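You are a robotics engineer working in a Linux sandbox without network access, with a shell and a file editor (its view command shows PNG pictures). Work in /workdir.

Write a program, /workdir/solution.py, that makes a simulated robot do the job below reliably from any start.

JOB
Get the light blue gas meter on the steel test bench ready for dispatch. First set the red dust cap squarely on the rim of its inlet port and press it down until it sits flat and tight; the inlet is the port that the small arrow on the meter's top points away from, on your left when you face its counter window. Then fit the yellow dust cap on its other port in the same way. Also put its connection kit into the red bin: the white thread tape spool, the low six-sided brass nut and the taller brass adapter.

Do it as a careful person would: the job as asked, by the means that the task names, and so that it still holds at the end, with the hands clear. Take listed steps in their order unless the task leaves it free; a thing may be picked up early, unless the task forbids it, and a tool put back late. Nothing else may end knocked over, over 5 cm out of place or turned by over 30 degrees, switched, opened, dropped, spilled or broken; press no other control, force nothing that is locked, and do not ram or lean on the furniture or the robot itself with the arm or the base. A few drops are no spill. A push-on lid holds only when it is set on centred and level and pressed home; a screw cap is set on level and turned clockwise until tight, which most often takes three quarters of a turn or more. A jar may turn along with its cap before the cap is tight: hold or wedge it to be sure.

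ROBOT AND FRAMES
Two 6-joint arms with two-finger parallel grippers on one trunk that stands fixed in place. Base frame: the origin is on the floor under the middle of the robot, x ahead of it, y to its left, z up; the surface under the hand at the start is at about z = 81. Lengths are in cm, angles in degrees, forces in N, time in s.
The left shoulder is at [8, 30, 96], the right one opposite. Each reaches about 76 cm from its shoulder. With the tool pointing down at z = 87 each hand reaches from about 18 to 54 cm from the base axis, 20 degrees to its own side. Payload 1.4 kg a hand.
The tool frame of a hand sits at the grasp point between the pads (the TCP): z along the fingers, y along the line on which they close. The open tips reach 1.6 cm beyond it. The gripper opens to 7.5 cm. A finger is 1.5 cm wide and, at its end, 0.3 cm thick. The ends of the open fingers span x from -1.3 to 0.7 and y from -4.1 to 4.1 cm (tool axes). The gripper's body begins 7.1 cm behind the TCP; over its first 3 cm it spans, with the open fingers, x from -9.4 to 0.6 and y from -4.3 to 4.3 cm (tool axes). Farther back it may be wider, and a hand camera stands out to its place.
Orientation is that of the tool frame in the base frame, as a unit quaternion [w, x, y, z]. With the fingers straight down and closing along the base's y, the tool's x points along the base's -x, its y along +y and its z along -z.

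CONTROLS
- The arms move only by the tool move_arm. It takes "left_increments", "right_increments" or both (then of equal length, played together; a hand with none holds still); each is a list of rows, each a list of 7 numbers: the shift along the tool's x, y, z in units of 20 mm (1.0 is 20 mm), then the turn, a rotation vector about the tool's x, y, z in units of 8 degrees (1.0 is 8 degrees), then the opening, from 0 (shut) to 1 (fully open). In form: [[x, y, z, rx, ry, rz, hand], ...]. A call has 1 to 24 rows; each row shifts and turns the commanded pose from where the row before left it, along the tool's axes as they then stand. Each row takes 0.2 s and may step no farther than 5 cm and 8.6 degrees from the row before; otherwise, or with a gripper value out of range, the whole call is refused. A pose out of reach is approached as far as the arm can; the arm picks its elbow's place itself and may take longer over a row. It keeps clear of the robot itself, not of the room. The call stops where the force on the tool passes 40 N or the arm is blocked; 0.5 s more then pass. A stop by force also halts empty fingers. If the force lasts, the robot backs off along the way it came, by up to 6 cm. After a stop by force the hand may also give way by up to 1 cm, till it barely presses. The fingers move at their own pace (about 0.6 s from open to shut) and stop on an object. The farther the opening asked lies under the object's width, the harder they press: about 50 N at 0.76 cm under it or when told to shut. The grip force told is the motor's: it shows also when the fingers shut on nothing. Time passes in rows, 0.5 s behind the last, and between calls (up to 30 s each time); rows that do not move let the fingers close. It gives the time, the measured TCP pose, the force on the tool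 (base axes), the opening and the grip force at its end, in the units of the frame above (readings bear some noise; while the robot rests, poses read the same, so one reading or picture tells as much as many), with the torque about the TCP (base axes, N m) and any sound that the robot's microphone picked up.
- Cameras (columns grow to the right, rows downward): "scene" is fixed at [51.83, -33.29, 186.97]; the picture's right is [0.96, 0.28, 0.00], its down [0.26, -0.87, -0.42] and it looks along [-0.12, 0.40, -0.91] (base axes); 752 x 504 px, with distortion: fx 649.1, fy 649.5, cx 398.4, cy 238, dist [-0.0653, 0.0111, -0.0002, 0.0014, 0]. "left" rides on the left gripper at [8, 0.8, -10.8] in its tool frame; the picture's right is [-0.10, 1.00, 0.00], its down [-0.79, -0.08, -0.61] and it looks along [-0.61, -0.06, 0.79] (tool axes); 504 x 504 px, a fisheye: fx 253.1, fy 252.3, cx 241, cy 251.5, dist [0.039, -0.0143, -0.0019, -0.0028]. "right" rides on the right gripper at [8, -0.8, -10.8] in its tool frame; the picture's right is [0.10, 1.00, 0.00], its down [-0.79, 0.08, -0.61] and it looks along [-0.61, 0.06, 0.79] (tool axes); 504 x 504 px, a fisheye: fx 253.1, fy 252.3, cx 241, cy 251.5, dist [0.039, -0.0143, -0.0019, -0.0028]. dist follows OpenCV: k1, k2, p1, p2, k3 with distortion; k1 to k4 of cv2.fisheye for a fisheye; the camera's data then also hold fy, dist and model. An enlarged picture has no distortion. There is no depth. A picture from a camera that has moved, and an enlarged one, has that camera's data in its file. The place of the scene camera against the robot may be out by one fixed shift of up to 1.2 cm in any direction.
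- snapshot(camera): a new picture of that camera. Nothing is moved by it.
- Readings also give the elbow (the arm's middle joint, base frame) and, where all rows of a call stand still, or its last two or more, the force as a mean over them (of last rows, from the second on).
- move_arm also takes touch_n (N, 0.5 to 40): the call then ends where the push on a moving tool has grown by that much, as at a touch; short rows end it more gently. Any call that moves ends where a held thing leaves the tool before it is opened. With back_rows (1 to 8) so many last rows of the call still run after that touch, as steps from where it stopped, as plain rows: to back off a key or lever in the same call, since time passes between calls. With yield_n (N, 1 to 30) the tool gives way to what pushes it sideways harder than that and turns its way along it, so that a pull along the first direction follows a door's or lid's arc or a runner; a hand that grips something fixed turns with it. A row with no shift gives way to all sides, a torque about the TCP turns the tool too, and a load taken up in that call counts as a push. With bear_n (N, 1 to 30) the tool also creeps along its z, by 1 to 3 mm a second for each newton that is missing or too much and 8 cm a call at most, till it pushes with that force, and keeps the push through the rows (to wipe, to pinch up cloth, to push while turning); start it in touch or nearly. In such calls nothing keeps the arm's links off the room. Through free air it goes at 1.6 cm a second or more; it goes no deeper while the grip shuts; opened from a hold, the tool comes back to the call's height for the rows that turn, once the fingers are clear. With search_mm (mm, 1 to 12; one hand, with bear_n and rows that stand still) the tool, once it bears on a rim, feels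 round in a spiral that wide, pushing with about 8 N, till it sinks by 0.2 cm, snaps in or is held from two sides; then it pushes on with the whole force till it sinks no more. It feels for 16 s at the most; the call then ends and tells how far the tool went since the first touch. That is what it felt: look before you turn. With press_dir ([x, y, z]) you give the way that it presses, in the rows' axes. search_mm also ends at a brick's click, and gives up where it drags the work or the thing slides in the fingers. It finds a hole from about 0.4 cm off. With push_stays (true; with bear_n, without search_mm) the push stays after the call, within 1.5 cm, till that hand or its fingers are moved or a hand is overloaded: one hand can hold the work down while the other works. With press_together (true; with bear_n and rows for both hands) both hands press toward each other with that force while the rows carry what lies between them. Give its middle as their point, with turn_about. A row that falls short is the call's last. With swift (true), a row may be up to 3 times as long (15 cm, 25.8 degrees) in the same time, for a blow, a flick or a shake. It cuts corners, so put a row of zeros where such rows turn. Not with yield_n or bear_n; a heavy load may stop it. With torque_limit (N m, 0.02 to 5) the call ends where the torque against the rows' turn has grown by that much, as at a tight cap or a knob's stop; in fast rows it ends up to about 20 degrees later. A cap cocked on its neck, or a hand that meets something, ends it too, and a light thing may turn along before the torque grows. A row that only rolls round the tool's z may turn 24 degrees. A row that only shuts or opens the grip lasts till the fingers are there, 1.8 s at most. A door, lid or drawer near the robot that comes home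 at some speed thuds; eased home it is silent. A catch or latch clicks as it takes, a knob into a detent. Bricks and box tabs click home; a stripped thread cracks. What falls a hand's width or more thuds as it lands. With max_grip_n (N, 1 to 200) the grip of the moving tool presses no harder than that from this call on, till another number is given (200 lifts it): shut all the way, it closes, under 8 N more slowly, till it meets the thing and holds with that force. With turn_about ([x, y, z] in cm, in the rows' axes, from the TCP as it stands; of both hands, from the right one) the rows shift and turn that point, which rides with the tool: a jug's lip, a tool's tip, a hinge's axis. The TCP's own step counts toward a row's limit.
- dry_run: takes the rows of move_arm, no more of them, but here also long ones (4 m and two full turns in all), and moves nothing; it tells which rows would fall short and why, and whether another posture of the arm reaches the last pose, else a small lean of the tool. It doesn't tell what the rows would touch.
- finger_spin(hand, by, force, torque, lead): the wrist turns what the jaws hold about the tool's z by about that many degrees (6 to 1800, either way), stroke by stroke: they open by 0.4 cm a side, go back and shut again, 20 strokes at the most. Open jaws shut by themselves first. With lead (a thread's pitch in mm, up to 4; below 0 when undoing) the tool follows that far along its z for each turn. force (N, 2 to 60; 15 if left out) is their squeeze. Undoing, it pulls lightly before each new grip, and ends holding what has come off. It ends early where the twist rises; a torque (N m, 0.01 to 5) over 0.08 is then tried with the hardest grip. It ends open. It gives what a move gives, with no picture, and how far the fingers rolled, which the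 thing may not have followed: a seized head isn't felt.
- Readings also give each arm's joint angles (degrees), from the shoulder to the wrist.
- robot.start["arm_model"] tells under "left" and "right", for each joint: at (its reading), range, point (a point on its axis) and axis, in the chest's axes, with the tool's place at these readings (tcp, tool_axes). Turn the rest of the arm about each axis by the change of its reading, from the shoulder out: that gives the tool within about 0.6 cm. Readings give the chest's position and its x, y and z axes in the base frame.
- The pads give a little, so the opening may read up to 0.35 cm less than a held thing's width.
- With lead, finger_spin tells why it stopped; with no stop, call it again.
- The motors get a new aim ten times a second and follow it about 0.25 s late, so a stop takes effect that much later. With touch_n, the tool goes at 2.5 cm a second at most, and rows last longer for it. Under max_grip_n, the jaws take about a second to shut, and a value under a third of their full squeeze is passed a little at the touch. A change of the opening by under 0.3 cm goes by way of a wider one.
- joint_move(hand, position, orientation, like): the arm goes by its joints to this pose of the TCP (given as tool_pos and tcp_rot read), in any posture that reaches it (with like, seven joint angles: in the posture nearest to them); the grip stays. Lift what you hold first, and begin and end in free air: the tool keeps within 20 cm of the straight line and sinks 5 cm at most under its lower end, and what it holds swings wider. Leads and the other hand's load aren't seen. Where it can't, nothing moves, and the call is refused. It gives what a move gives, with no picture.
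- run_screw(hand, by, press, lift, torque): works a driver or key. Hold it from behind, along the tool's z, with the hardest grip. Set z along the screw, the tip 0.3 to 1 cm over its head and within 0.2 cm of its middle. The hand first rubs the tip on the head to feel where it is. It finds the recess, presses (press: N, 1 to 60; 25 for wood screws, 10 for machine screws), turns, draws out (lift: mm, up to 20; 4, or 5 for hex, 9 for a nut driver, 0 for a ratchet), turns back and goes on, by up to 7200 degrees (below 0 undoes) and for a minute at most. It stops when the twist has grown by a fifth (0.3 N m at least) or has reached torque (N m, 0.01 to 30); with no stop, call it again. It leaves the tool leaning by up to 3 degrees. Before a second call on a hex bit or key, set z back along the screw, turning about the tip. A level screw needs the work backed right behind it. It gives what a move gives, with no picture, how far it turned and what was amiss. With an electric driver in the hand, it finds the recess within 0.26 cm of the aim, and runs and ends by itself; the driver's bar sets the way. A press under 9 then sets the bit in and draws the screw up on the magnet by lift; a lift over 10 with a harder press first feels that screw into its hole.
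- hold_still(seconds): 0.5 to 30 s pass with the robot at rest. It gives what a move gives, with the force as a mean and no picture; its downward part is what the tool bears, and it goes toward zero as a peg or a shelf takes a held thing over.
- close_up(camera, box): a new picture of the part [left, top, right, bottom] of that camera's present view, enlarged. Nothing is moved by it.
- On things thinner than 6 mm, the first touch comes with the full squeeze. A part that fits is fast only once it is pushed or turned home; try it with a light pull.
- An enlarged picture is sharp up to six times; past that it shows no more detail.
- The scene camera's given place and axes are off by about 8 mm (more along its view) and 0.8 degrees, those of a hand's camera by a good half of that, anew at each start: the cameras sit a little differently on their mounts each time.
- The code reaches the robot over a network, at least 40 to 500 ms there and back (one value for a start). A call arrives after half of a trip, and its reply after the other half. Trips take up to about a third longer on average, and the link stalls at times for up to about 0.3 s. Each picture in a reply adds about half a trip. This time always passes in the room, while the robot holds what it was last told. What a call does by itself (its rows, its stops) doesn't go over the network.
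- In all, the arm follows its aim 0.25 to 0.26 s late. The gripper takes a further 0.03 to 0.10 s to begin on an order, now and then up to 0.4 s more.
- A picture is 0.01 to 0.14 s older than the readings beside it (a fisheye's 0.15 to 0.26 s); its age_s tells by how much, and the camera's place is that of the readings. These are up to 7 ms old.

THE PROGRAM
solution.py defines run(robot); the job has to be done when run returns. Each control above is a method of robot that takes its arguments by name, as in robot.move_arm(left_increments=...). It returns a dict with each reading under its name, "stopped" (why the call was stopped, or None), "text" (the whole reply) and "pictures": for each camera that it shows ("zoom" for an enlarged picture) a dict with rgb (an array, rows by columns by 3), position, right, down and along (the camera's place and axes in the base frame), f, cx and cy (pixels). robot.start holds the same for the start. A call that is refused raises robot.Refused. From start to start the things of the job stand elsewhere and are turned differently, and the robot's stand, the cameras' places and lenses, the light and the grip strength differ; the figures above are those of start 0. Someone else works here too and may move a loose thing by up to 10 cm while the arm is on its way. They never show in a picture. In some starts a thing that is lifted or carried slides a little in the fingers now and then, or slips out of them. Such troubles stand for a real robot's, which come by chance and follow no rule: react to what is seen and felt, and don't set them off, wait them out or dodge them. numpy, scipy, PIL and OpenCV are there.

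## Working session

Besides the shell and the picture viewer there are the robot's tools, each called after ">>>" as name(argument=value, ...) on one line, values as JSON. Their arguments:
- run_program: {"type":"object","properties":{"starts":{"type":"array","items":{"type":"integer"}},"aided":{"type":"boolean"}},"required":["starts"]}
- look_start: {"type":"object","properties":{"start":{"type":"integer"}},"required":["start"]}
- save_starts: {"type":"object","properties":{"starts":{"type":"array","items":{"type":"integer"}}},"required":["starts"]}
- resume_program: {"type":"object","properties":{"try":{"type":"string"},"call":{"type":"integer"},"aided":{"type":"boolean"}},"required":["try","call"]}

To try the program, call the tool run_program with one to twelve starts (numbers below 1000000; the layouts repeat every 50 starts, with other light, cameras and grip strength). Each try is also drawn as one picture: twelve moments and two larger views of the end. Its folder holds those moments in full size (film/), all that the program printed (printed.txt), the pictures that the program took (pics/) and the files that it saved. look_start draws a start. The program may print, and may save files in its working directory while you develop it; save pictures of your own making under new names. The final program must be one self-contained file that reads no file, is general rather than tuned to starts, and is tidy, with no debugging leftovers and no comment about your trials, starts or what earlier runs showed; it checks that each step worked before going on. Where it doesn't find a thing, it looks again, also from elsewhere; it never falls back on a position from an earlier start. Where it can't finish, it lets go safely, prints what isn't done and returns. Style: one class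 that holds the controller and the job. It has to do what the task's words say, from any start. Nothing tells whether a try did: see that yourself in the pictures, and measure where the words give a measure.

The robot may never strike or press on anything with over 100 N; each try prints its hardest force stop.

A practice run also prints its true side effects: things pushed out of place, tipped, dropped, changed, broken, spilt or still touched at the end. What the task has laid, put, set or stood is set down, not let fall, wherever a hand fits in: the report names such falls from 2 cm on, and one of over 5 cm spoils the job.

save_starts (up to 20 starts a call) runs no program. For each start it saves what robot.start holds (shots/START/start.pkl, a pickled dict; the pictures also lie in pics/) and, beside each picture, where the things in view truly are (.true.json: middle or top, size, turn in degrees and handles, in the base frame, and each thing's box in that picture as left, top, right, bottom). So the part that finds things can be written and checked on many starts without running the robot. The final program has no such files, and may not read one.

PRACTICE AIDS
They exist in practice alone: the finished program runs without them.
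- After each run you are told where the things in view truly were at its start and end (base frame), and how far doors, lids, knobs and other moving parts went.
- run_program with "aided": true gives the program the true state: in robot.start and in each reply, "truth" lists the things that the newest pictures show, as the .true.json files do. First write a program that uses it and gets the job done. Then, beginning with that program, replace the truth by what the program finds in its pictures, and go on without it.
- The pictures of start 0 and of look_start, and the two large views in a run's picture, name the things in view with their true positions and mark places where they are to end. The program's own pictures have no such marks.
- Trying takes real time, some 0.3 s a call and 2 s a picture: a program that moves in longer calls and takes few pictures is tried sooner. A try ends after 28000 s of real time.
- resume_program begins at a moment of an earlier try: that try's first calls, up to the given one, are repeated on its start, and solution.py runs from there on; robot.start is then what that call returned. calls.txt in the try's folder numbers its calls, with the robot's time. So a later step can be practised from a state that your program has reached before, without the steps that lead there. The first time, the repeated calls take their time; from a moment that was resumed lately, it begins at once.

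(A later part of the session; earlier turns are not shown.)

>>> run_program(starts=[50,51,52,53,54,55,56,57,58,60,66,68], aided=true)

```text
start 50: the program ran to its end; ended at 416 s after 222 calls; force stops 0; side effects: none; picture: runs/025_start50/film.png
truly, at the start (base frame, cm): gas meter middle [52.0, -7.0, 95.0], turned 16.0 degrees; thread tape middle [45.1, 13.1, 81.7], turned 47.0 degrees; flat-cell bin middle [59.0, 16.0, 85.0], turned 0.0 degrees; union nut middle [42.2, 30.9, 81.9], turned -73.0 degrees; brass adapter middle [52.3, 34.0, 83.0], turned -51.0 degrees; dust cap middle [46.0, -32.0, 81.8], turned -90.0 degrees; dust cap middle [48.0, -26.0, 81.8], turned -90.0 degrees; clamp button middle [39.6, 42.5, 76.7], slid to -0.0 (shut 0.0, open 0.4); jack knob middle [69.5, -23.0, 85.2], turned to 1079.3 degrees (shut 0.0, open 1080.0); flow nozzle middle [69.5, 27.0, 83.1], turned -90.0 degrees; left flap latch middle [41.4, 36.8, 58.4], slid to 0.0 (shut 0.0, open 2.0); flow nozzle middle [69.0, 20.0, 83.1], turned -70.0 degrees; blanking cap middle [70.0, -42.0, 81.3], turned -90.0 degrees; worn gasket middle [68.5, 10.0, 81.1], turned -90.0 degrees; pipe clamp middle [69.9, -51.2, 81.7], turned 110.0 degrees; gasket middle [70.0, -10.0, 81.1], turned -90.0 degrees
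truly, at the end (base frame, cm): gas meter middle [52.0, -7.0, 95.0], turned 16.0 degrees; thread tape middle [60.6, 15.0, 82.1], turned 69.0 degrees; flat-cell bin middle [59.0, 16.0, 85.0], turned 0.0 degrees; union nut middle [60.6, 14.7, 83.8], turned -93.0 degrees; brass adapter middle [57.0, 19.5, 83.4], turned -67.0 degrees; clamp button middle [39.6, 42.5, 76.7], slid to -0.0 (shut 0.0, open 0.4)
truly, parts that move: clamp button slides from 0 (shut) to 4 (open) mm: -0 at the start, -0 to -0 on the way, -0 at the end; jack knob turns from 0 (shut) to 1080 (open) degrees: 1079.3 at the start, 1079.3 to 1079.3 on the way, 1079.3 at the end; left flap latch slides from 0 (shut) to 20 (open) mm: 0 at the start, 0 to 0 on the way, 0 at the end; jack plate slides from 0 (shut) to 24 (open) mm: 24 at the start, 24 to 24 on the way, 24 at the end; jack link turns from -10 (shut) to 1 (open) degrees: -0 at the start, -0 to -0 on the way, -0 at the end; jack link turns from -10 (shut) to 1 (open) degrees: -0 at the start, -0 to -0 on the way, -0 at the end; pipe sealing head slides from 0 (shut) to 9 (open) mm: 3.3 at the start, 3.3 to 3.3 on the way, 3.3 at the end; pick-up head turns from 0 (shut) to 50 (open) degrees: 0 at the start, 0 to 0 on the way, 0 at the end
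The meter is capped and its kit is in the bin.

start 51: the program ran to its end; ended at 405 s after 221 calls; force stops 0; side effects: none; picture: runs/025_start51/film.png
truly, at the start (base frame, cm): gas meter middle [58.1, -2.9, 95.0], turned 76.0 degrees; thread tape middle [50.0, 26.2, 81.7], turned 50.0 degrees; flat-cell bin middle [64.0, 27.2, 85.0], turned 0.0 degrees; union nut middle [52.3, 49.8, 81.9], turned -156.0 degrees; brass adapter middle [65.0, 40.3, 83.0], turned -158.0 degrees; dust cap middle [51.0, -32.0, 81.8], turned -90.0 degrees; dust cap middle [53.0, -26.0, 81.8], turned -90.0 degrees; clamp button middle [44.6, 42.5, 76.7], slid to -0.0 (shut 0.0, open 0.4); left flap latch middle [46.4, 36.8, 58.4], slid to 0.0 (shut 0.0, open 2.0); flow nozzle middle [74.0, 31.2, 83.1], turned -70.0 degrees; jack knob middle [74.5, -23.0, 85.2], turned to 1079.3 degrees (shut 0.0, open 1080.0); worn gasket middle [73.5, 21.2, 81.1], turned -90.0 degrees; flow nozzle middle [74.5, 38.2, 83.1], turned -90.0 degrees; blanking cap middle [75.0, -42.0, 81.3], turned -90.0 degrees; pipe clamp middle [74.9, -51.2, 81.7], turned 110.0 degrees
truly, at the end (base frame, cm): gas meter middle [58.1, -2.9, 95.0], turned 76.0 degrees; thread tape middle [65.4, 25.8, 82.1], turned 51.0 degrees; flat-cell bin middle [64.0, 27.2, 85.0], turned 0.0 degrees; union nut middle [65.2, 25.6, 83.8], turned -153.0 degrees; brass adapter middle [64.0, 31.6, 83.4], turned -138.0 degrees; clamp button middle [44.6, 42.5, 76.7], slid to -0.0 (shut 0.0, open 0.4)
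truly, parts that move: clamp button slides from 0 (shut) to 4 (open) mm: -0 at the start, -0 to -0 on the way, -0 at the end; left flap latch slides from 0 (shut) to 20 (open) mm: 0 at the start, 0 to 0 on the way, 0 at the end; jack knob turns from 0 (shut) to 1080 (open) degrees: 1079.3 at the start, 1079.3 to 1079.3 on the way, 1079.3 at the end; pipe sealing head slides from 0 (shut) to 9 (open) mm: 3.3 at the start, 3.3 to 3.3 on the way, 3.3 at the end; pick-up head turns from 0 (shut) to 50 (open) degrees: 0 at the start, 0 to 0 on the way, 0 at the end; jack plate slides from 0 (shut) to 24 (open) mm: 24 at the start, 24 to 24 on the way, 24 at the end; jack link turns from -10 (shut) to 1 (open) degrees: -0 at the start, -0 to -0 on the way, -0 at the end; test bench flap turns from 0 (shut) to 88 (open) degrees: -0 at the start, -0 to -0 on the way, -0 at the end
The meter is capped and its kit is in the bin.

start 52: the program ran to its end; ended at 736 s after 401 calls; force stops 0; side effects: none; picture: runs/025_start52/film.png
truly, at the start (base frame, cm): gas meter middle [62.2, 0.3, 95.0], turned -179.0 degrees; thread tape middle [51.1, 15.5, 81.7], turned -147.0 degrees; flat-cell bin middle [64.0, 23.3, 85.0], turned 0.0 degrees; union nut middle [58.7, 39.9, 81.9], turned 55.0 degrees; brass adapter middle [51.4, 45.8, 83.0], turned -44.0 degrees; dust cap middle [51.0, -32.0, 81.8], turned -90.0 degrees; dust cap middle [53.0, -26.0, 81.8], turned -90.0 degrees; clamp button middle [44.6, 42.5, 76.7], slid to -0.0 (shut 0.0, open 0.4); left flap latch middle [46.4, 36.8, 58.4], slid to 0.0 (shut 0.0, open 2.0); flow nozzle middle [74.0, 27.3, 83.1], turned -70.0 degrees; flow nozzle middle [74.5, 34.3, 83.1], turned -90.0 degrees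; jack knob middle [74.5, -23.0, 85.2], turned to 1079.3 degrees (shut 0.0, open 1080.0); worn gasket middle [73.5, 17.3, 81.1], turned -90.0 degrees; blanking cap middle [75.0, -42.0, 81.3], turned -90.0 degrees; pipe clamp middle [74.9, -51.2, 81.7], turned 110.0 degrees
truly, at the end (base frame, cm): gas meter middle [62.0, -0.2, 95.0], turned 179.0 degrees; thread tape middle [65.7, 21.6, 82.1], turned -141.0 degrees; flat-cell bin middle [64.0, 23.3, 85.0], turned 0.0 degrees; union nut middle [66.3, 21.7, 83.8], turned 80.0 degrees; brass adapter middle [63.3, 26.4, 83.4], turned -59.0 degrees; clamp button middle [44.6, 42.5, 76.7], slid to -0.0 (shut 0.0, open 0.4)
truly, parts that move: clamp button slides from 0 (shut) to 4 (open) mm: -0 at the start, -0 to -0 on the way, -0 at the end; left flap latch slides from 0 (shut) to 20 (open) mm: 0 at the start, 0 to 0 on the way, 0 at the end; jack knob turns from 0 (shut) to 1080 (open) degrees: 1079.3 at the start, 1079.3 to 1079.3 on the way, 1079.3 at the end; pipe sealing head slides from 0 (shut) to 9 (open) mm: 3.3 at the start, 3.3 to 3.3 on the way, 3.3 at the end; pick-up head turns from 0 (shut) to 50 (open) degrees: 0 at the start, 0 to 0 on the way, 0 at the end; jack plate slides from 0 (shut) to 24 (open) mm: 24 at the start, 24 to 24 on the way, 24 at the end; jack link turns from -10 (shut) to 1 (open) degrees: -0 at the start, -0 to -0 on the way, -0 at the end; jack link turns from -10 (shut) to 1 (open) degrees: -0 at the start, -0 to -0 on the way, -0 at the end
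red cap: the red cap does not sit properly in the fingers
red cap: a pose is out of reach
red cap: there is no room for the hand at the inlet
The meter is capped and its kit is in the bin.

start 53: the program ran to its end; ended at 461 s after 263 calls; force stops 0; side effects: none; picture: runs/025_start53/film.png
truly, at the start (base frame, cm): gas meter middle [51.7, -2.4, 95.0], turned 160.0 degrees; thread tape middle [43.0, 35.6, 81.7], turned 131.0 degrees; flat-cell bin middle [61.9, 25.0, 85.0], turned 0.0 degrees; union nut middle [48.5, 22.3, 81.9], turned -84.0 degrees; brass adapter middle [47.2, 48.7, 83.0], turned -55.0 degrees; dust cap middle [46.0, -27.0, 81.8], turned -90.0 degrees; dust cap middle [48.0, -21.0, 81.8], turned -90.0 degrees; clamp button middle [39.6, 47.5, 76.7], slid to -0.0 (shut 0.0, open 0.4); blanking cap middle [70.0, -37.0, 81.3], turned -90.0 degrees; jack knob middle [69.5, -18.0, 85.2], turned to 1079.3 degrees (shut 0.0, open 1080.0); left flap latch middle [41.4, 41.8, 58.4], slid to 0.0 (shut 0.0, open 2.0); flow nozzle middle [71.9, 29.0, 83.1], turned -70.0 degrees; flow nozzle middle [72.4, 36.0, 83.1], turned -90.0 degrees; pipe clamp middle [69.9, -46.2, 81.7], turned 110.0 degrees; worn gasket middle [71.4, 19.0, 81.1], turned -90.0 degrees; jack link middle [82.0, -24.6, 86.2], turned to -0.0 degrees (shut -10.0, open 1.0)
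truly, at the end (base frame, cm): gas meter middle [51.7, -2.4, 95.0], turned 160.0 degrees; thread tape middle [63.4, 23.3, 82.1], turned 110.0 degrees; flat-cell bin middle [61.9, 25.0, 85.0], turned 0.0 degrees; union nut middle [63.3, 22.8, 83.8], turned -88.0 degrees; brass adapter middle [59.8, 28.1, 83.4], turned -79.0 degrees; clamp button middle [39.6, 47.5, 76.7], slid to -0.0 (shut 0.0, open 0.4); left flap latch middle [41.4, 41.8, 58.4], slid to 0.0 (shut 0.0, open 2.0)
truly, parts that move: clamp button slides from 0 (shut) to 4 (open) mm: -0 at the start, -0 to -0 on the way, -0 at the end; jack knob turns from 0 (shut) to 1080 (open) degrees: 1079.3 at the start, 1079.3 to 1079.3 on the way, 1079.3 at the end; left flap latch slides from 0 (shut) to 20 (open) mm: 0 at the start, 0 to 0 on the way, 0 at the end; jack link turns from -10 (shut) to 1 (open) degrees: -0 at the start, -0 to -0 on the way, -0 at the end; right flap latch slides from 0 (shut) to 20 (open) mm: 0 at the start, 0 to 0 on the way, 0 at the end; jack plate slides from 0 (shut) to 24 (open) mm: 24 at the start, 24 to 24 on the way, 24 at the end; pipe sealing head slides from 0 (shut) to 9 (open) mm: 3.3 at the start, 3.3 to 3.3 on the way, 3.3 at the end; pick-up head turns from 0 (shut) to 50 (open) degrees: 0 at the start, 0 to 0 on the way, 0 at the end
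The meter is capped and its kit is in the bin.

start 54: the program ran to its end; ended at 424 s after 239 calls; force stops 0; side effects: none; picture: runs/025_start54/film.png
truly, at the start (base frame, cm): gas meter middle [59.5, -13.7, 95.0], turned -62.0 degrees; thread tape middle [54.3, 11.3, 81.7], turned -158.0 degrees; flat-cell bin middle [66.6, 14.6, 85.0], turned 174.0 degrees; union nut middle [53.9, 26.1, 81.9], turned -67.0 degrees; brass adapter middle [66.1, 37.7, 83.0], turned 116.0 degrees; clamp button middle [49.6, 37.5, 76.7], slid to -0.0 (shut 0.0, open 0.4); dust cap middle [56.0, -37.0, 81.8], turned -90.0 degrees; dust cap middle [58.0, -31.0, 81.8], turned -90.0 degrees; left flap latch middle [51.4, 31.8, 58.4], slid to 0.0 (shut 0.0, open 2.0); jack knob middle [79.5, -28.0, 85.2], turned to 1079.3 degrees (shut 0.0, open 1080.0); flow nozzle middle [79.5, 21.0, 83.1], turned -90.0 degrees; flow nozzle middle [79.0, 14.0, 83.1], turned -70.0 degrees; gasket middle [80.0, -16.0, 81.1], turned -90.0 degrees; blanking cap middle [80.0, -47.0, 81.3], turned -90.0 degrees
truly, at the end (base frame, cm): gas meter middle [59.5, -13.7, 95.0], turned -62.0 degrees; thread tape middle [67.3, 16.9, 82.1], turned -149.0 degrees; flat-cell bin middle [66.6, 14.6, 85.0], turned 174.0 degrees; union nut middle [67.8, 16.8, 83.8], turned -100.0 degrees; brass adapter middle [68.1, 11.6, 83.4], turned 91.0 degrees; clamp button middle [49.6, 37.5, 76.7], slid to -0.0 (shut 0.0, open 0.4)
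truly, parts that move: clamp button slides from 0 (shut) to 4 (open) mm: -0 at the start, -0 to -0 on the way, -0 at the end; left flap latch slides from 0 (shut) to 20 (open) mm: 0 at the start, 0 to 0 on the way, 0 at the end; jack knob turns from 0 (shut) to 1080 (open) degrees: 1079.3 at the start, 1079.3 to 1079.3 on the way, 1079.3 at the end; pipe sealing head slides from 0 (shut) to 9 (open) mm: 3.3 at the start, 3.3 to 3.3 on the way, 3.3 at the end; jack link turns from -10 (shut) to 1 (open) degrees: -0 at the start, -0 to -0 on the way, -0 at the end; jack plate slides from 0 (shut) to 24 (open) mm: 24 at the start, 24 to 24 on the way, 24 at the end; jack link turns from -10 (shut) to 1 (open) degrees: -0 at the start, -0 to -0 on the way, -0 at the end; jack link turns from -10 (shut) to 1 (open) degrees: -0 at the start, -0 to -0 on the way, -0 at the end
The meter is capped and its kit is in the bin.

start 55: the program ran to its end; ended at 451 s after 247 calls; force stops 0; side effects: none; picture: runs/025_start55/film.png
truly, at the start (base frame, cm): gas meter middle [58.5, -11.1, 95.0], turned -90.0 degrees; thread tape middle [47.7, 10.5, 81.7], turned 102.0 degrees; flat-cell bin middle [61.7, 13.4, 85.0], turned -9.0 degrees; union nut middle [48.4, 33.4, 81.9], turned 49.0 degrees; brass adapter middle [67.6, 25.9, 83.0], turned 21.0 degrees; dust cap middle [51.0, -32.0, 81.8], turned -90.0 degrees; dust cap middle [53.0, -26.0, 81.8], turned -90.0 degrees; clamp button middle [44.6, 42.5, 76.7], slid to -0.0 (shut 0.0, open 0.4); left flap latch middle [46.4, 36.8, 58.4], slid to 0.0 (shut 0.0, open 2.0); flow nozzle middle [74.5, 24.9, 83.1], turned -90.0 degrees; jack knob middle [74.5, -23.0, 85.2], turned to 1079.3 degrees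 (shut 0.0, open 1080.0); flow nozzle middle [74.0, 17.9, 83.1], turned -70.0 degrees; gasket middle [75.0, -12.1, 81.1], turned -90.0 degrees; worn gasket middle [73.5, 7.9, 81.1], turned -90.0 degrees
truly, at the end (base frame, cm): gas meter middle [63.8, -8.8, 95.0], turned -90.0 degrees; thread tape middle [62.7, 11.3, 82.1], turned 118.0 degrees; flat-cell bin middle [61.7, 13.4, 85.0], turned -9.0 degrees; union nut middle [62.6, 11.0, 83.8], turned 15.0 degrees; brass adapter middle [65.4, 16.5, 83.4], turned 77.0 degrees; clamp button middle [44.6, 42.5, 76.7], slid to -0.0 (shut 0.0, open 0.4)
truly, parts that move: clamp button slides from 0 (shut) to 4 (open) mm: -0 at the start, -0 to -0 on the way, -0 at the end; left flap latch slides from 0 (shut) to 20 (open) mm: 0 at the start, 0 to 0 on the way, 0 at the end; jack knob turns from 0 (shut) to 1080 (open) degrees: 1079.3 at the start, 1079.3 to 1079.3 on the way, 1079.3 at the end; pick-up head turns from 0 (shut) to 50 (open) degrees: 0 at the start, 0 to 0 on the way, 0 at the end; pipe sealing head slides from 0 (shut) to 9 (open) mm: 3.3 at the start, 3.3 to 3.3 on the way, 3.3 at the end; jack plate slides from 0 (shut) to 24 (open) mm: 24 at the start, 24 to 24 on the way, 24 at the end; jack link turns from -10 (shut) to 1 (open) degrees: -0 at the start, -0 to -0 on the way, -0 at the end; jack link turns from -10 (shut) to 1 (open) degrees: -0 at the start, -0 to -0 on the way, -0 at the end
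The meter is capped and its kit is in the bin.

start 56: the program ran to its end; ended at 485 s after 254 calls; force stops 0; side effects: none; picture: runs/025_start56/film.png
truly, at the start (base frame, cm): gas meter middle [59.1, -4.3, 95.0], turned 157.0 degrees; thread tape middle [50.5, 23.6, 81.7], turned -15.0 degrees; flat-cell bin middle [63.0, 30.3, 85.0], turned -179.0 degrees; union nut middle [51.4, 38.0, 81.9], turned -60.0 degrees; brass adapter middle [47.7, 48.2, 83.0], turned -41.0 degrees; dust cap middle [51.0, -32.0, 81.8], turned -90.0 degrees; dust cap middle [53.0, -26.0, 81.8], turned -90.0 degrees; clamp button middle [44.6, 42.5, 76.7], slid to -0.0 (shut 0.0, open 0.4); left flap latch middle [46.4, 36.8, 58.4], slid to 0.0 (shut 0.0, open 2.0); flow nozzle middle [74.0, 28.9, 83.1], turned -70.0 degrees; flow nozzle middle [74.5, 35.9, 83.1], turned -90.0 degrees; jack knob middle [74.5, -23.0, 85.2], turned to 1079.3 degrees (shut 0.0, open 1080.0); worn gasket middle [73.5, 18.9, 81.1], turned -90.0 degrees; blanking cap middle [75.0, -42.0, 81.3], turned -90.0 degrees; pipe clamp middle [74.9, -51.2, 81.7], turned 110.0 degrees
truly, at the end (base frame, cm): gas meter middle [59.1, -4.3, 95.0], turned 157.0 degrees; thread tape middle [64.2, 32.0, 82.1], turned -6.0 degrees; flat-cell bin middle [63.0, 30.3, 85.0], turned -179.0 degrees; union nut middle [64.8, 32.1, 83.8], turned -31.0 degrees; brass adapter middle [61.6, 26.7, 83.4], turned -74.0 degrees; clamp button middle [44.6, 42.5, 76.7], slid to -0.0 (shut 0.0, open 0.4)
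truly, parts that move: clamp button slides from 0 (shut) to 4 (open) mm: -0 at the start, -0 to -0 on the way, -0 at the end; left flap latch slides from 0 (shut) to 20 (open) mm: 0 at the start, 0 to 0 on the way, 0 at the end; jack knob turns from 0 (shut) to 1080 (open) degrees: 1079.3 at the start, 1079.3 to 1079.3 on the way, 1079.3 at the end; pipe sealing head slides from 0 (shut) to 9 (open) mm: 3.3 at the start, 3.3 to 3.3 on the way, 3.3 at the end; pick-up head turns from 0 (shut) to 50 (open) degrees: 0 at the start, 0 to 0 on the way, 0 at the end; jack plate slides from 0 (shut) to 24 (open) mm: 24 at the start, 24 to 24 on the way, 24 at the end; jack link turns from -10 (shut) to 1 (open) degrees: -0 at the start, -0 to -0 on the way, -0 at the end; jack link turns from -10 (shut) to 1 (open) degrees: -0 at the start, -0 to -0 on the way, -0 at the end
The meter is capped and its kit is in the bin.

start 57: the program ran to its end; ended at 625 s after 329 calls; force stops 0; side effects: none; picture: runs/025_start57/film.png
truly, at the start (base frame, cm): gas meter middle [58.5, -10.5, 95.0], turned -90.0 degrees; thread tape middle [50.9, 9.4, 81.7], turned 60.0 degrees; flat-cell bin middle [63.4, 10.7, 85.0], turned 3.0 degrees; union nut middle [62.4, 28.2, 81.9], turned -163.0 degrees; brass adapter middle [64.1, 42.6, 83.0], turned -40.0 degrees; dust cap middle [51.0, -32.0, 81.8], turned -90.0 degrees; dust cap middle [53.0, -26.0, 81.8], turned -90.0 degrees; clamp button middle [44.6, 42.5, 76.7], slid to -0.0 (shut 0.0, open 0.4); left flap latch middle [46.4, 36.8, 58.4], slid to 0.0 (shut 0.0, open 2.0); flow nozzle middle [74.5, 25.5, 83.1], turned -90.0 degrees; jack knob middle [74.5, -23.0, 85.2], turned to 1079.3 degrees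 (shut 0.0, open 1080.0); flow nozzle middle [74.0, 18.5, 83.1], turned -70.0 degrees; blanking cap middle [75.0, -42.0, 81.3], turned -90.0 degrees; gasket middle [75.0, -11.5, 81.1], turned -90.0 degrees; worn gasket middle [73.5, 8.5, 81.1], turned -90.0 degrees; pipe clamp middle [74.9, -51.2, 81.7], turned 110.0 degrees
truly, at the end (base frame, cm): gas meter middle [62.5, -14.4, 95.0], turned -90.0 degrees; thread tape middle [65.6, 8.9, 82.1], turned 69.0 degrees; flat-cell bin middle [63.4, 10.7, 85.0], turned 3.0 degrees; union nut middle [65.7, 8.4, 83.8], turned -148.0 degrees; brass adapter middle [62.6, 12.9, 83.4], turned 60.0 degrees; clamp button middle [44.6, 42.5, 76.7], slid to -0.0 (shut 0.0, open 0.4)
truly, parts that move: clamp button slides from 0 (shut) to 4 (open) mm: -0 at the start, -0 to -0 on the way, -0 at the end; left flap latch slides from 0 (shut) to 20 (open) mm: 0 at the start, 0 to 0 on the way, 0 at the end; jack knob turns from 0 (shut) to 1080 (open) degrees: 1079.3 at the start, 1079.3 to 1079.3 on the way, 1079.3 at the end; pipe sealing head slides from 0 (shut) to 9 (open) mm: 3.3 at the start, 3.3 to 3.3 on the way, 3.3 at the end; pick-up head turns from 0 (shut) to 50 (open) degrees: 0 at the start, 0 to 0 on the way, 0 at the end; jack plate slides from 0 (shut) to 24 (open) mm: 24 at the start, 24 to 24 on the way, 24 at the end; jack link turns from -10 (shut) to 1 (open) degrees: -0 at the start, -0 to -0 on the way, -0 at the end; jack link turns from -10 (shut) to 1 (open) degrees: -0 at the start, -0 to -0 on the way, -0 at the end
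red cap: the hand does not get to the red cap
adapter: the adapter slipped out of the fingers
The meter is capped and its kit is in the bin.

start 58: the program ran to its end; ended at 433 s after 227 calls; force stops 0; side effects: none; picture: runs/025_start58/film.png
truly, at the start (base frame, cm): gas meter middle [49.5, -13.4, 95.0], turned 92.0 degrees; thread tape middle [45.7, 16.9, 81.7], turned 159.0 degrees; flat-cell bin middle [59.0, 9.7, 85.0], turned 0.0 degrees; union nut middle [58.7, 22.7, 81.9], turned 12.0 degrees; brass adapter middle [55.1, 36.1, 83.0], turned 163.0 degrees; clamp button middle [39.6, 37.5, 76.7], slid to -0.0 (shut 0.0, open 0.4); dust cap middle [46.0, -37.0, 81.8], turned -90.0 degrees; dust cap middle [48.0, -31.0, 81.8], turned -90.0 degrees; left flap latch middle [41.4, 31.8, 58.4], slid to 0.0 (shut 0.0, open 2.0); flow nozzle middle [69.5, 20.7, 83.1], turned -90.0 degrees; flow nozzle middle [69.0, 13.7, 83.1], turned -70.0 degrees; jack knob middle [69.5, -28.0, 85.2], turned to 1079.3 degrees (shut 0.0, open 1080.0); worn gasket middle [68.5, 3.7, 81.1], turned -90.0 degrees; clamp ram middle [79.0, 41.5, 94.5], slid to 0.0 (shut -0.1, open 3.4); gasket middle [70.0, -16.3, 81.1], turned -90.0 degrees; blanking cap middle [70.0, -47.0, 81.3], turned -90.0 degrees
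truly, at the end (base frame, cm): gas meter middle [49.5, -13.4, 95.0], turned 92.0 degrees; thread tape middle [60.4, 7.7, 82.1], turned -178.0 degrees; flat-cell bin middle [59.0, 9.7, 85.0], turned 0.0 degrees; union nut middle [60.8, 7.1, 83.8], turned 73.0 degrees; brass adapter middle [58.5, 12.3, 83.4], turned 172.0 degrees; clamp button middle [39.6, 37.5, 76.7], slid to -0.0 (shut 0.0, open 0.4); dust cap middle [48.2, -19.9, 108.6], turned -166.0 degrees
truly, parts that move: clamp button slides from 0 (shut) to 4 (open) mm: -0 at the start, -0 to -0 on the way, -0 at the end; left flap latch slides from 0 (shut) to 20 (open) mm: 0 at the start, 0 to 0 on the way, 0 at the end; jack knob turns from 0 (shut) to 1080 (open) degrees: 1079.3 at the start, 1079.3 to 1079.3 on the way, 1079.3 at the end; clamp ram slides from -1 (shut) to 34 (open) mm: 0 at the start, 0 to 0 on the way, 0 at the end; pipe sealing head slides from 0 (shut) to 9 (open) mm: 3.3 at the start, 3.3 to 3.3 on the way, 3.3 at the end; jack plate slides from 0 (shut) to 24 (open) mm: 24 at the start, 24 to 24 on the way, 24 at the end; jack link turns from -10 (shut) to 1 (open) degrees: -0 at the start, -0 to -0 on the way, -0 at the end; jack link turns from -10 (shut) to 1 (open) degrees: -0 at the start, -0 to -0 on the way, -0 at the end
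The meter is capped and its kit is in the bin.

start 60: the program ran to its end; ended at 490 s after 260 calls; force stops 0; side effects: none; picture: runs/025_start60/film.png
truly, at the start (base frame, cm): gas meter middle [63.7, -10.3, 95.0], turned -92.0 degrees; thread tape middle [51.7, 5.6, 81.7], turned 10.0 degrees; flat-cell bin middle [62.4, 18.6, 85.0], turned -179.0 degrees; union nut middle [52.9, 17.7, 81.9], turned -86.0 degrees; brass adapter middle [48.2, 31.0, 83.0], turned -125.0 degrees; dust cap middle [51.0, -32.0, 81.8], turned -90.0 degrees; dust cap middle [53.0, -26.0, 81.8], turned -90.0 degrees; clamp button middle [44.6, 42.5, 76.7], slid to -0.0 (shut 0.0, open 0.4); left flap latch middle [46.4, 36.8, 58.4], slid to 0.0 (shut 0.0, open 2.0); flow nozzle middle [74.5, 25.8, 83.1], turned -90.0 degrees; jack knob middle [74.5, -23.0, 85.2], turned to 1079.3 degrees (shut 0.0, open 1080.0); flow nozzle middle [74.0, 18.8, 83.1], turned -70.0 degrees; blanking cap middle [75.0, -42.0, 81.3], turned -90.0 degrees; worn gasket middle [73.5, 8.8, 81.1], turned -90.0 degrees; gasket middle [75.0, -11.2, 81.1], turned -90.0 degrees; pipe clamp middle [74.9, -51.2, 81.7], turned 110.0 degrees
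truly, at the end (base frame, cm): gas meter middle [63.8, -10.2, 95.0], turned -92.0 degrees; thread tape middle [64.1, 20.1, 82.1], turned 37.0 degrees; flat-cell bin middle [62.4, 18.6, 85.0], turned -179.0 degrees; union nut middle [64.3, 20.3, 83.8], turned -93.0 degrees; brass adapter middle [61.3, 15.2, 83.4], turned -134.0 degrees; clamp button middle [44.6, 42.5, 76.7], slid to -0.0 (shut 0.0, open 0.4)
truly, parts that move: clamp button slides from 0 (shut) to 4 (open) mm: -0 at the start, -0 to -0 on the way, -0 at the end; left flap latch slides from 0 (shut) to 20 (open) mm: 0 at the start, 0 to 0 on the way, 0 at the end; jack knob turns from 0 (shut) to 1080 (open) degrees: 1079.3 at the start, 1079.3 to 1079.3 on the way, 1079.3 at the end; pick-up head turns from 0 (shut) to 50 (open) degrees: 0 at the start, 0 to 0 on the way, 0 at the end; jack plate slides from 0 (shut) to 24 (open) mm: 24 at the start, 24 to 24 on the way, 24 at the end; jack link turns from -10 (shut) to 1 (open) degrees: -0 at the start, -0 to -0 on the way, -0 at the end; jack link turns from -10 (shut) to 1 (open) degrees: -0 at the start, -0 to -0 on the way, -0 at the end; jack link turns from -10 (shut) to 1 (open) degrees: -0 at the start, -0 to -0 on the way, -0 at the end
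adapter: the fingers missed the adapter
The meter is capped and its kit is in the bin.

start 66: the program ran to its end; ended at 508 s after 227 calls; force stops 0; side effects: none; picture: runs/025_start66/film.png
truly, at the start (base frame, cm): gas meter middle [49.4, -10.6, 95.0], turned -12.0 degrees; thread tape middle [46.6, 6.3, 81.7], turned -3.0 degrees; flat-cell bin middle [59.0, 16.4, 85.0], turned 0.0 degrees; union nut middle [46.1, 21.9, 81.9], turned -141.0 degrees; brass adapter middle [58.8, 39.9, 83.0], turned -163.0 degrees; dust cap middle [46.0, -32.0, 81.8], turned -90.0 degrees; dust cap middle [48.0, -26.0, 81.8], turned -90.0 degrees; clamp button middle [39.6, 42.5, 76.7], slid to -0.0 (shut 0.0, open 0.4); flow nozzle middle [69.5, 27.4, 83.1], turned -90.0 degrees; jack knob middle [69.5, -23.0, 85.2], turned to 1079.3 degrees (shut 0.0, open 1080.0); left flap latch middle [41.4, 36.8, 58.4], slid to 0.0 (shut 0.0, open 2.0); flow nozzle middle [69.0, 20.4, 83.1], turned -70.0 degrees; blanking cap middle [70.0, -42.0, 81.3], turned -90.0 degrees; worn gasket middle [68.5, 10.4, 81.1], turned -90.0 degrees; pipe clamp middle [69.9, -51.2, 81.7], turned 110.0 degrees; gasket middle [70.0, -9.6, 81.1], turned -90.0 degrees
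truly, at the end (base frame, cm): gas meter middle [49.4, -10.6, 95.0], turned -12.0 degrees; thread tape middle [60.9, 14.3, 82.1], turned 60.0 degrees; flat-cell bin middle [59.0, 16.4, 85.0], turned 0.0 degrees; union nut middle [61.5, 13.8, 83.8], turned -156.0 degrees; brass adapter middle [57.5, 18.8, 83.4], turned -172.0 degrees; clamp button middle [39.6, 42.5, 76.7], slid to -0.0 (shut 0.0, open 0.4); dust cap middle [43.4, -7.8, 108.6], turned -135.0 degrees
truly, parts that move: clamp button slides from 0 (shut) to 4 (open) mm: -0 at the start, -0 to -0 on the way, -0 at the end; jack knob turns from 0 (shut) to 1080 (open) degrees: 1079.3 at the start, 1079.3 to 1079.3 on the way, 1079.3 at the end; left flap latch slides from 0 (shut) to 20 (open) mm: 0 at the start, 0 to 0 on the way, 0 at the end; jack link turns from -10 (shut) to 1 (open) degrees: -0 at the start, -0 to -0 on the way, -0 at the end; jack link turns from -10 (shut) to 1 (open) degrees: -0 at the start, -0 to -0 on the way, -0 at the end; jack plate slides from 0 (shut) to 24 (open) mm: 24 at the start, 24 to 24 on the way, 24 at the end; jack link turns from -10 (shut) to 1 (open) degrees: -0 at the start, -0 to -0 on the way, -0 at the end; jack link turns from -10 (shut) to 1 (open) degrees: -0 at the start, -0 to -0 on the way, -0 at the end
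The meter is capped and its kit is in the bin.

start 68: the program ran to its end; ended at 526 s after 261 calls; force stops 0; side effects: none; picture: runs/025_start68/film.png
truly, at the start (base frame, cm): gas meter middle [57.0, -17.6, 95.0], turned 180.0 degrees; thread tape middle [51.8, 6.4, 81.7], turned 35.0 degrees; flat-cell bin middle [64.0, 7.1, 85.0], turned -3.0 degrees; union nut middle [61.8, 27.2, 81.9], turned -176.0 degrees; brass adapter middle [49.4, 23.8, 83.0], turned 107.0 degrees; clamp button middle [44.6, 37.5, 76.7], slid to -0.0 (shut 0.0, open 0.4); dust cap middle [51.0, -37.0, 81.8], turned -90.0 degrees; dust cap middle [53.0, -31.0, 81.8], turned -90.0 degrees; left flap latch middle [46.4, 31.8, 58.4], slid to 0.0 (shut 0.0, open 2.0); flow nozzle middle [74.5, 19.3, 83.1], turned -90.0 degrees; flow nozzle middle [74.0, 12.3, 83.1], turned -70.0 degrees; jack knob middle [74.5, -28.0, 85.2], turned to 1079.3 degrees (shut 0.0, open 1080.0); worn gasket middle [73.5, 2.3, 81.1], turned -90.0 degrees
truly, at the end (base frame, cm): gas meter middle [57.0, -17.6, 95.0], turned 180.0 degrees; thread tape middle [65.9, 5.1, 82.1], turned 55.0 degrees; flat-cell bin middle [64.0, 7.1, 85.0], turned -3.0 degrees; union nut middle [66.0, 4.7, 83.8], turned -152.0 degrees; brass adapter middle [63.2, 9.9, 83.4], turned 122.0 degrees; clamp button middle [44.6, 37.5, 76.7], slid to -0.0 (shut 0.0, open 0.4); dust cap middle [50.6, -19.1, 108.6], turned -67.0 degrees
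truly, parts that move: clamp button slides from 0 (shut) to 4 (open) mm: -0 at the start, -0 to -0 on the way, -0 at the end; left flap latch slides from 0 (shut) to 20 (open) mm: 0 at the start, 0 to 0 on the way, 0 at the end; jack knob turns from 0 (shut) to 1080 (open) degrees: 1079.3 at the start, 1079.3 to 1079.3 on the way, 1079.3 at the end; jack plate slides from 0 (shut) to 24 (open) mm: 24 at the start, 24 to 24 on the way, 24 at the end; jack link turns from -10 (shut) to 1 (open) degrees: -0 at the start, -0 to -0 on the way, -0 at the end; jack link turns from -10 (shut) to 1 (open) degrees: -0 at the start, -0 to -0 on the way, -0 at the end; jack link turns from -10 (shut) to 1 (open) degrees: -0 at the start, -0 to -0 on the way, -0 at the end; right flap latch slides from 0 (shut) to 20 (open) mm: 0 at the start, 0 to 0 on the way, 0 at the end
The meter is capped and its kit is in the bin.
```

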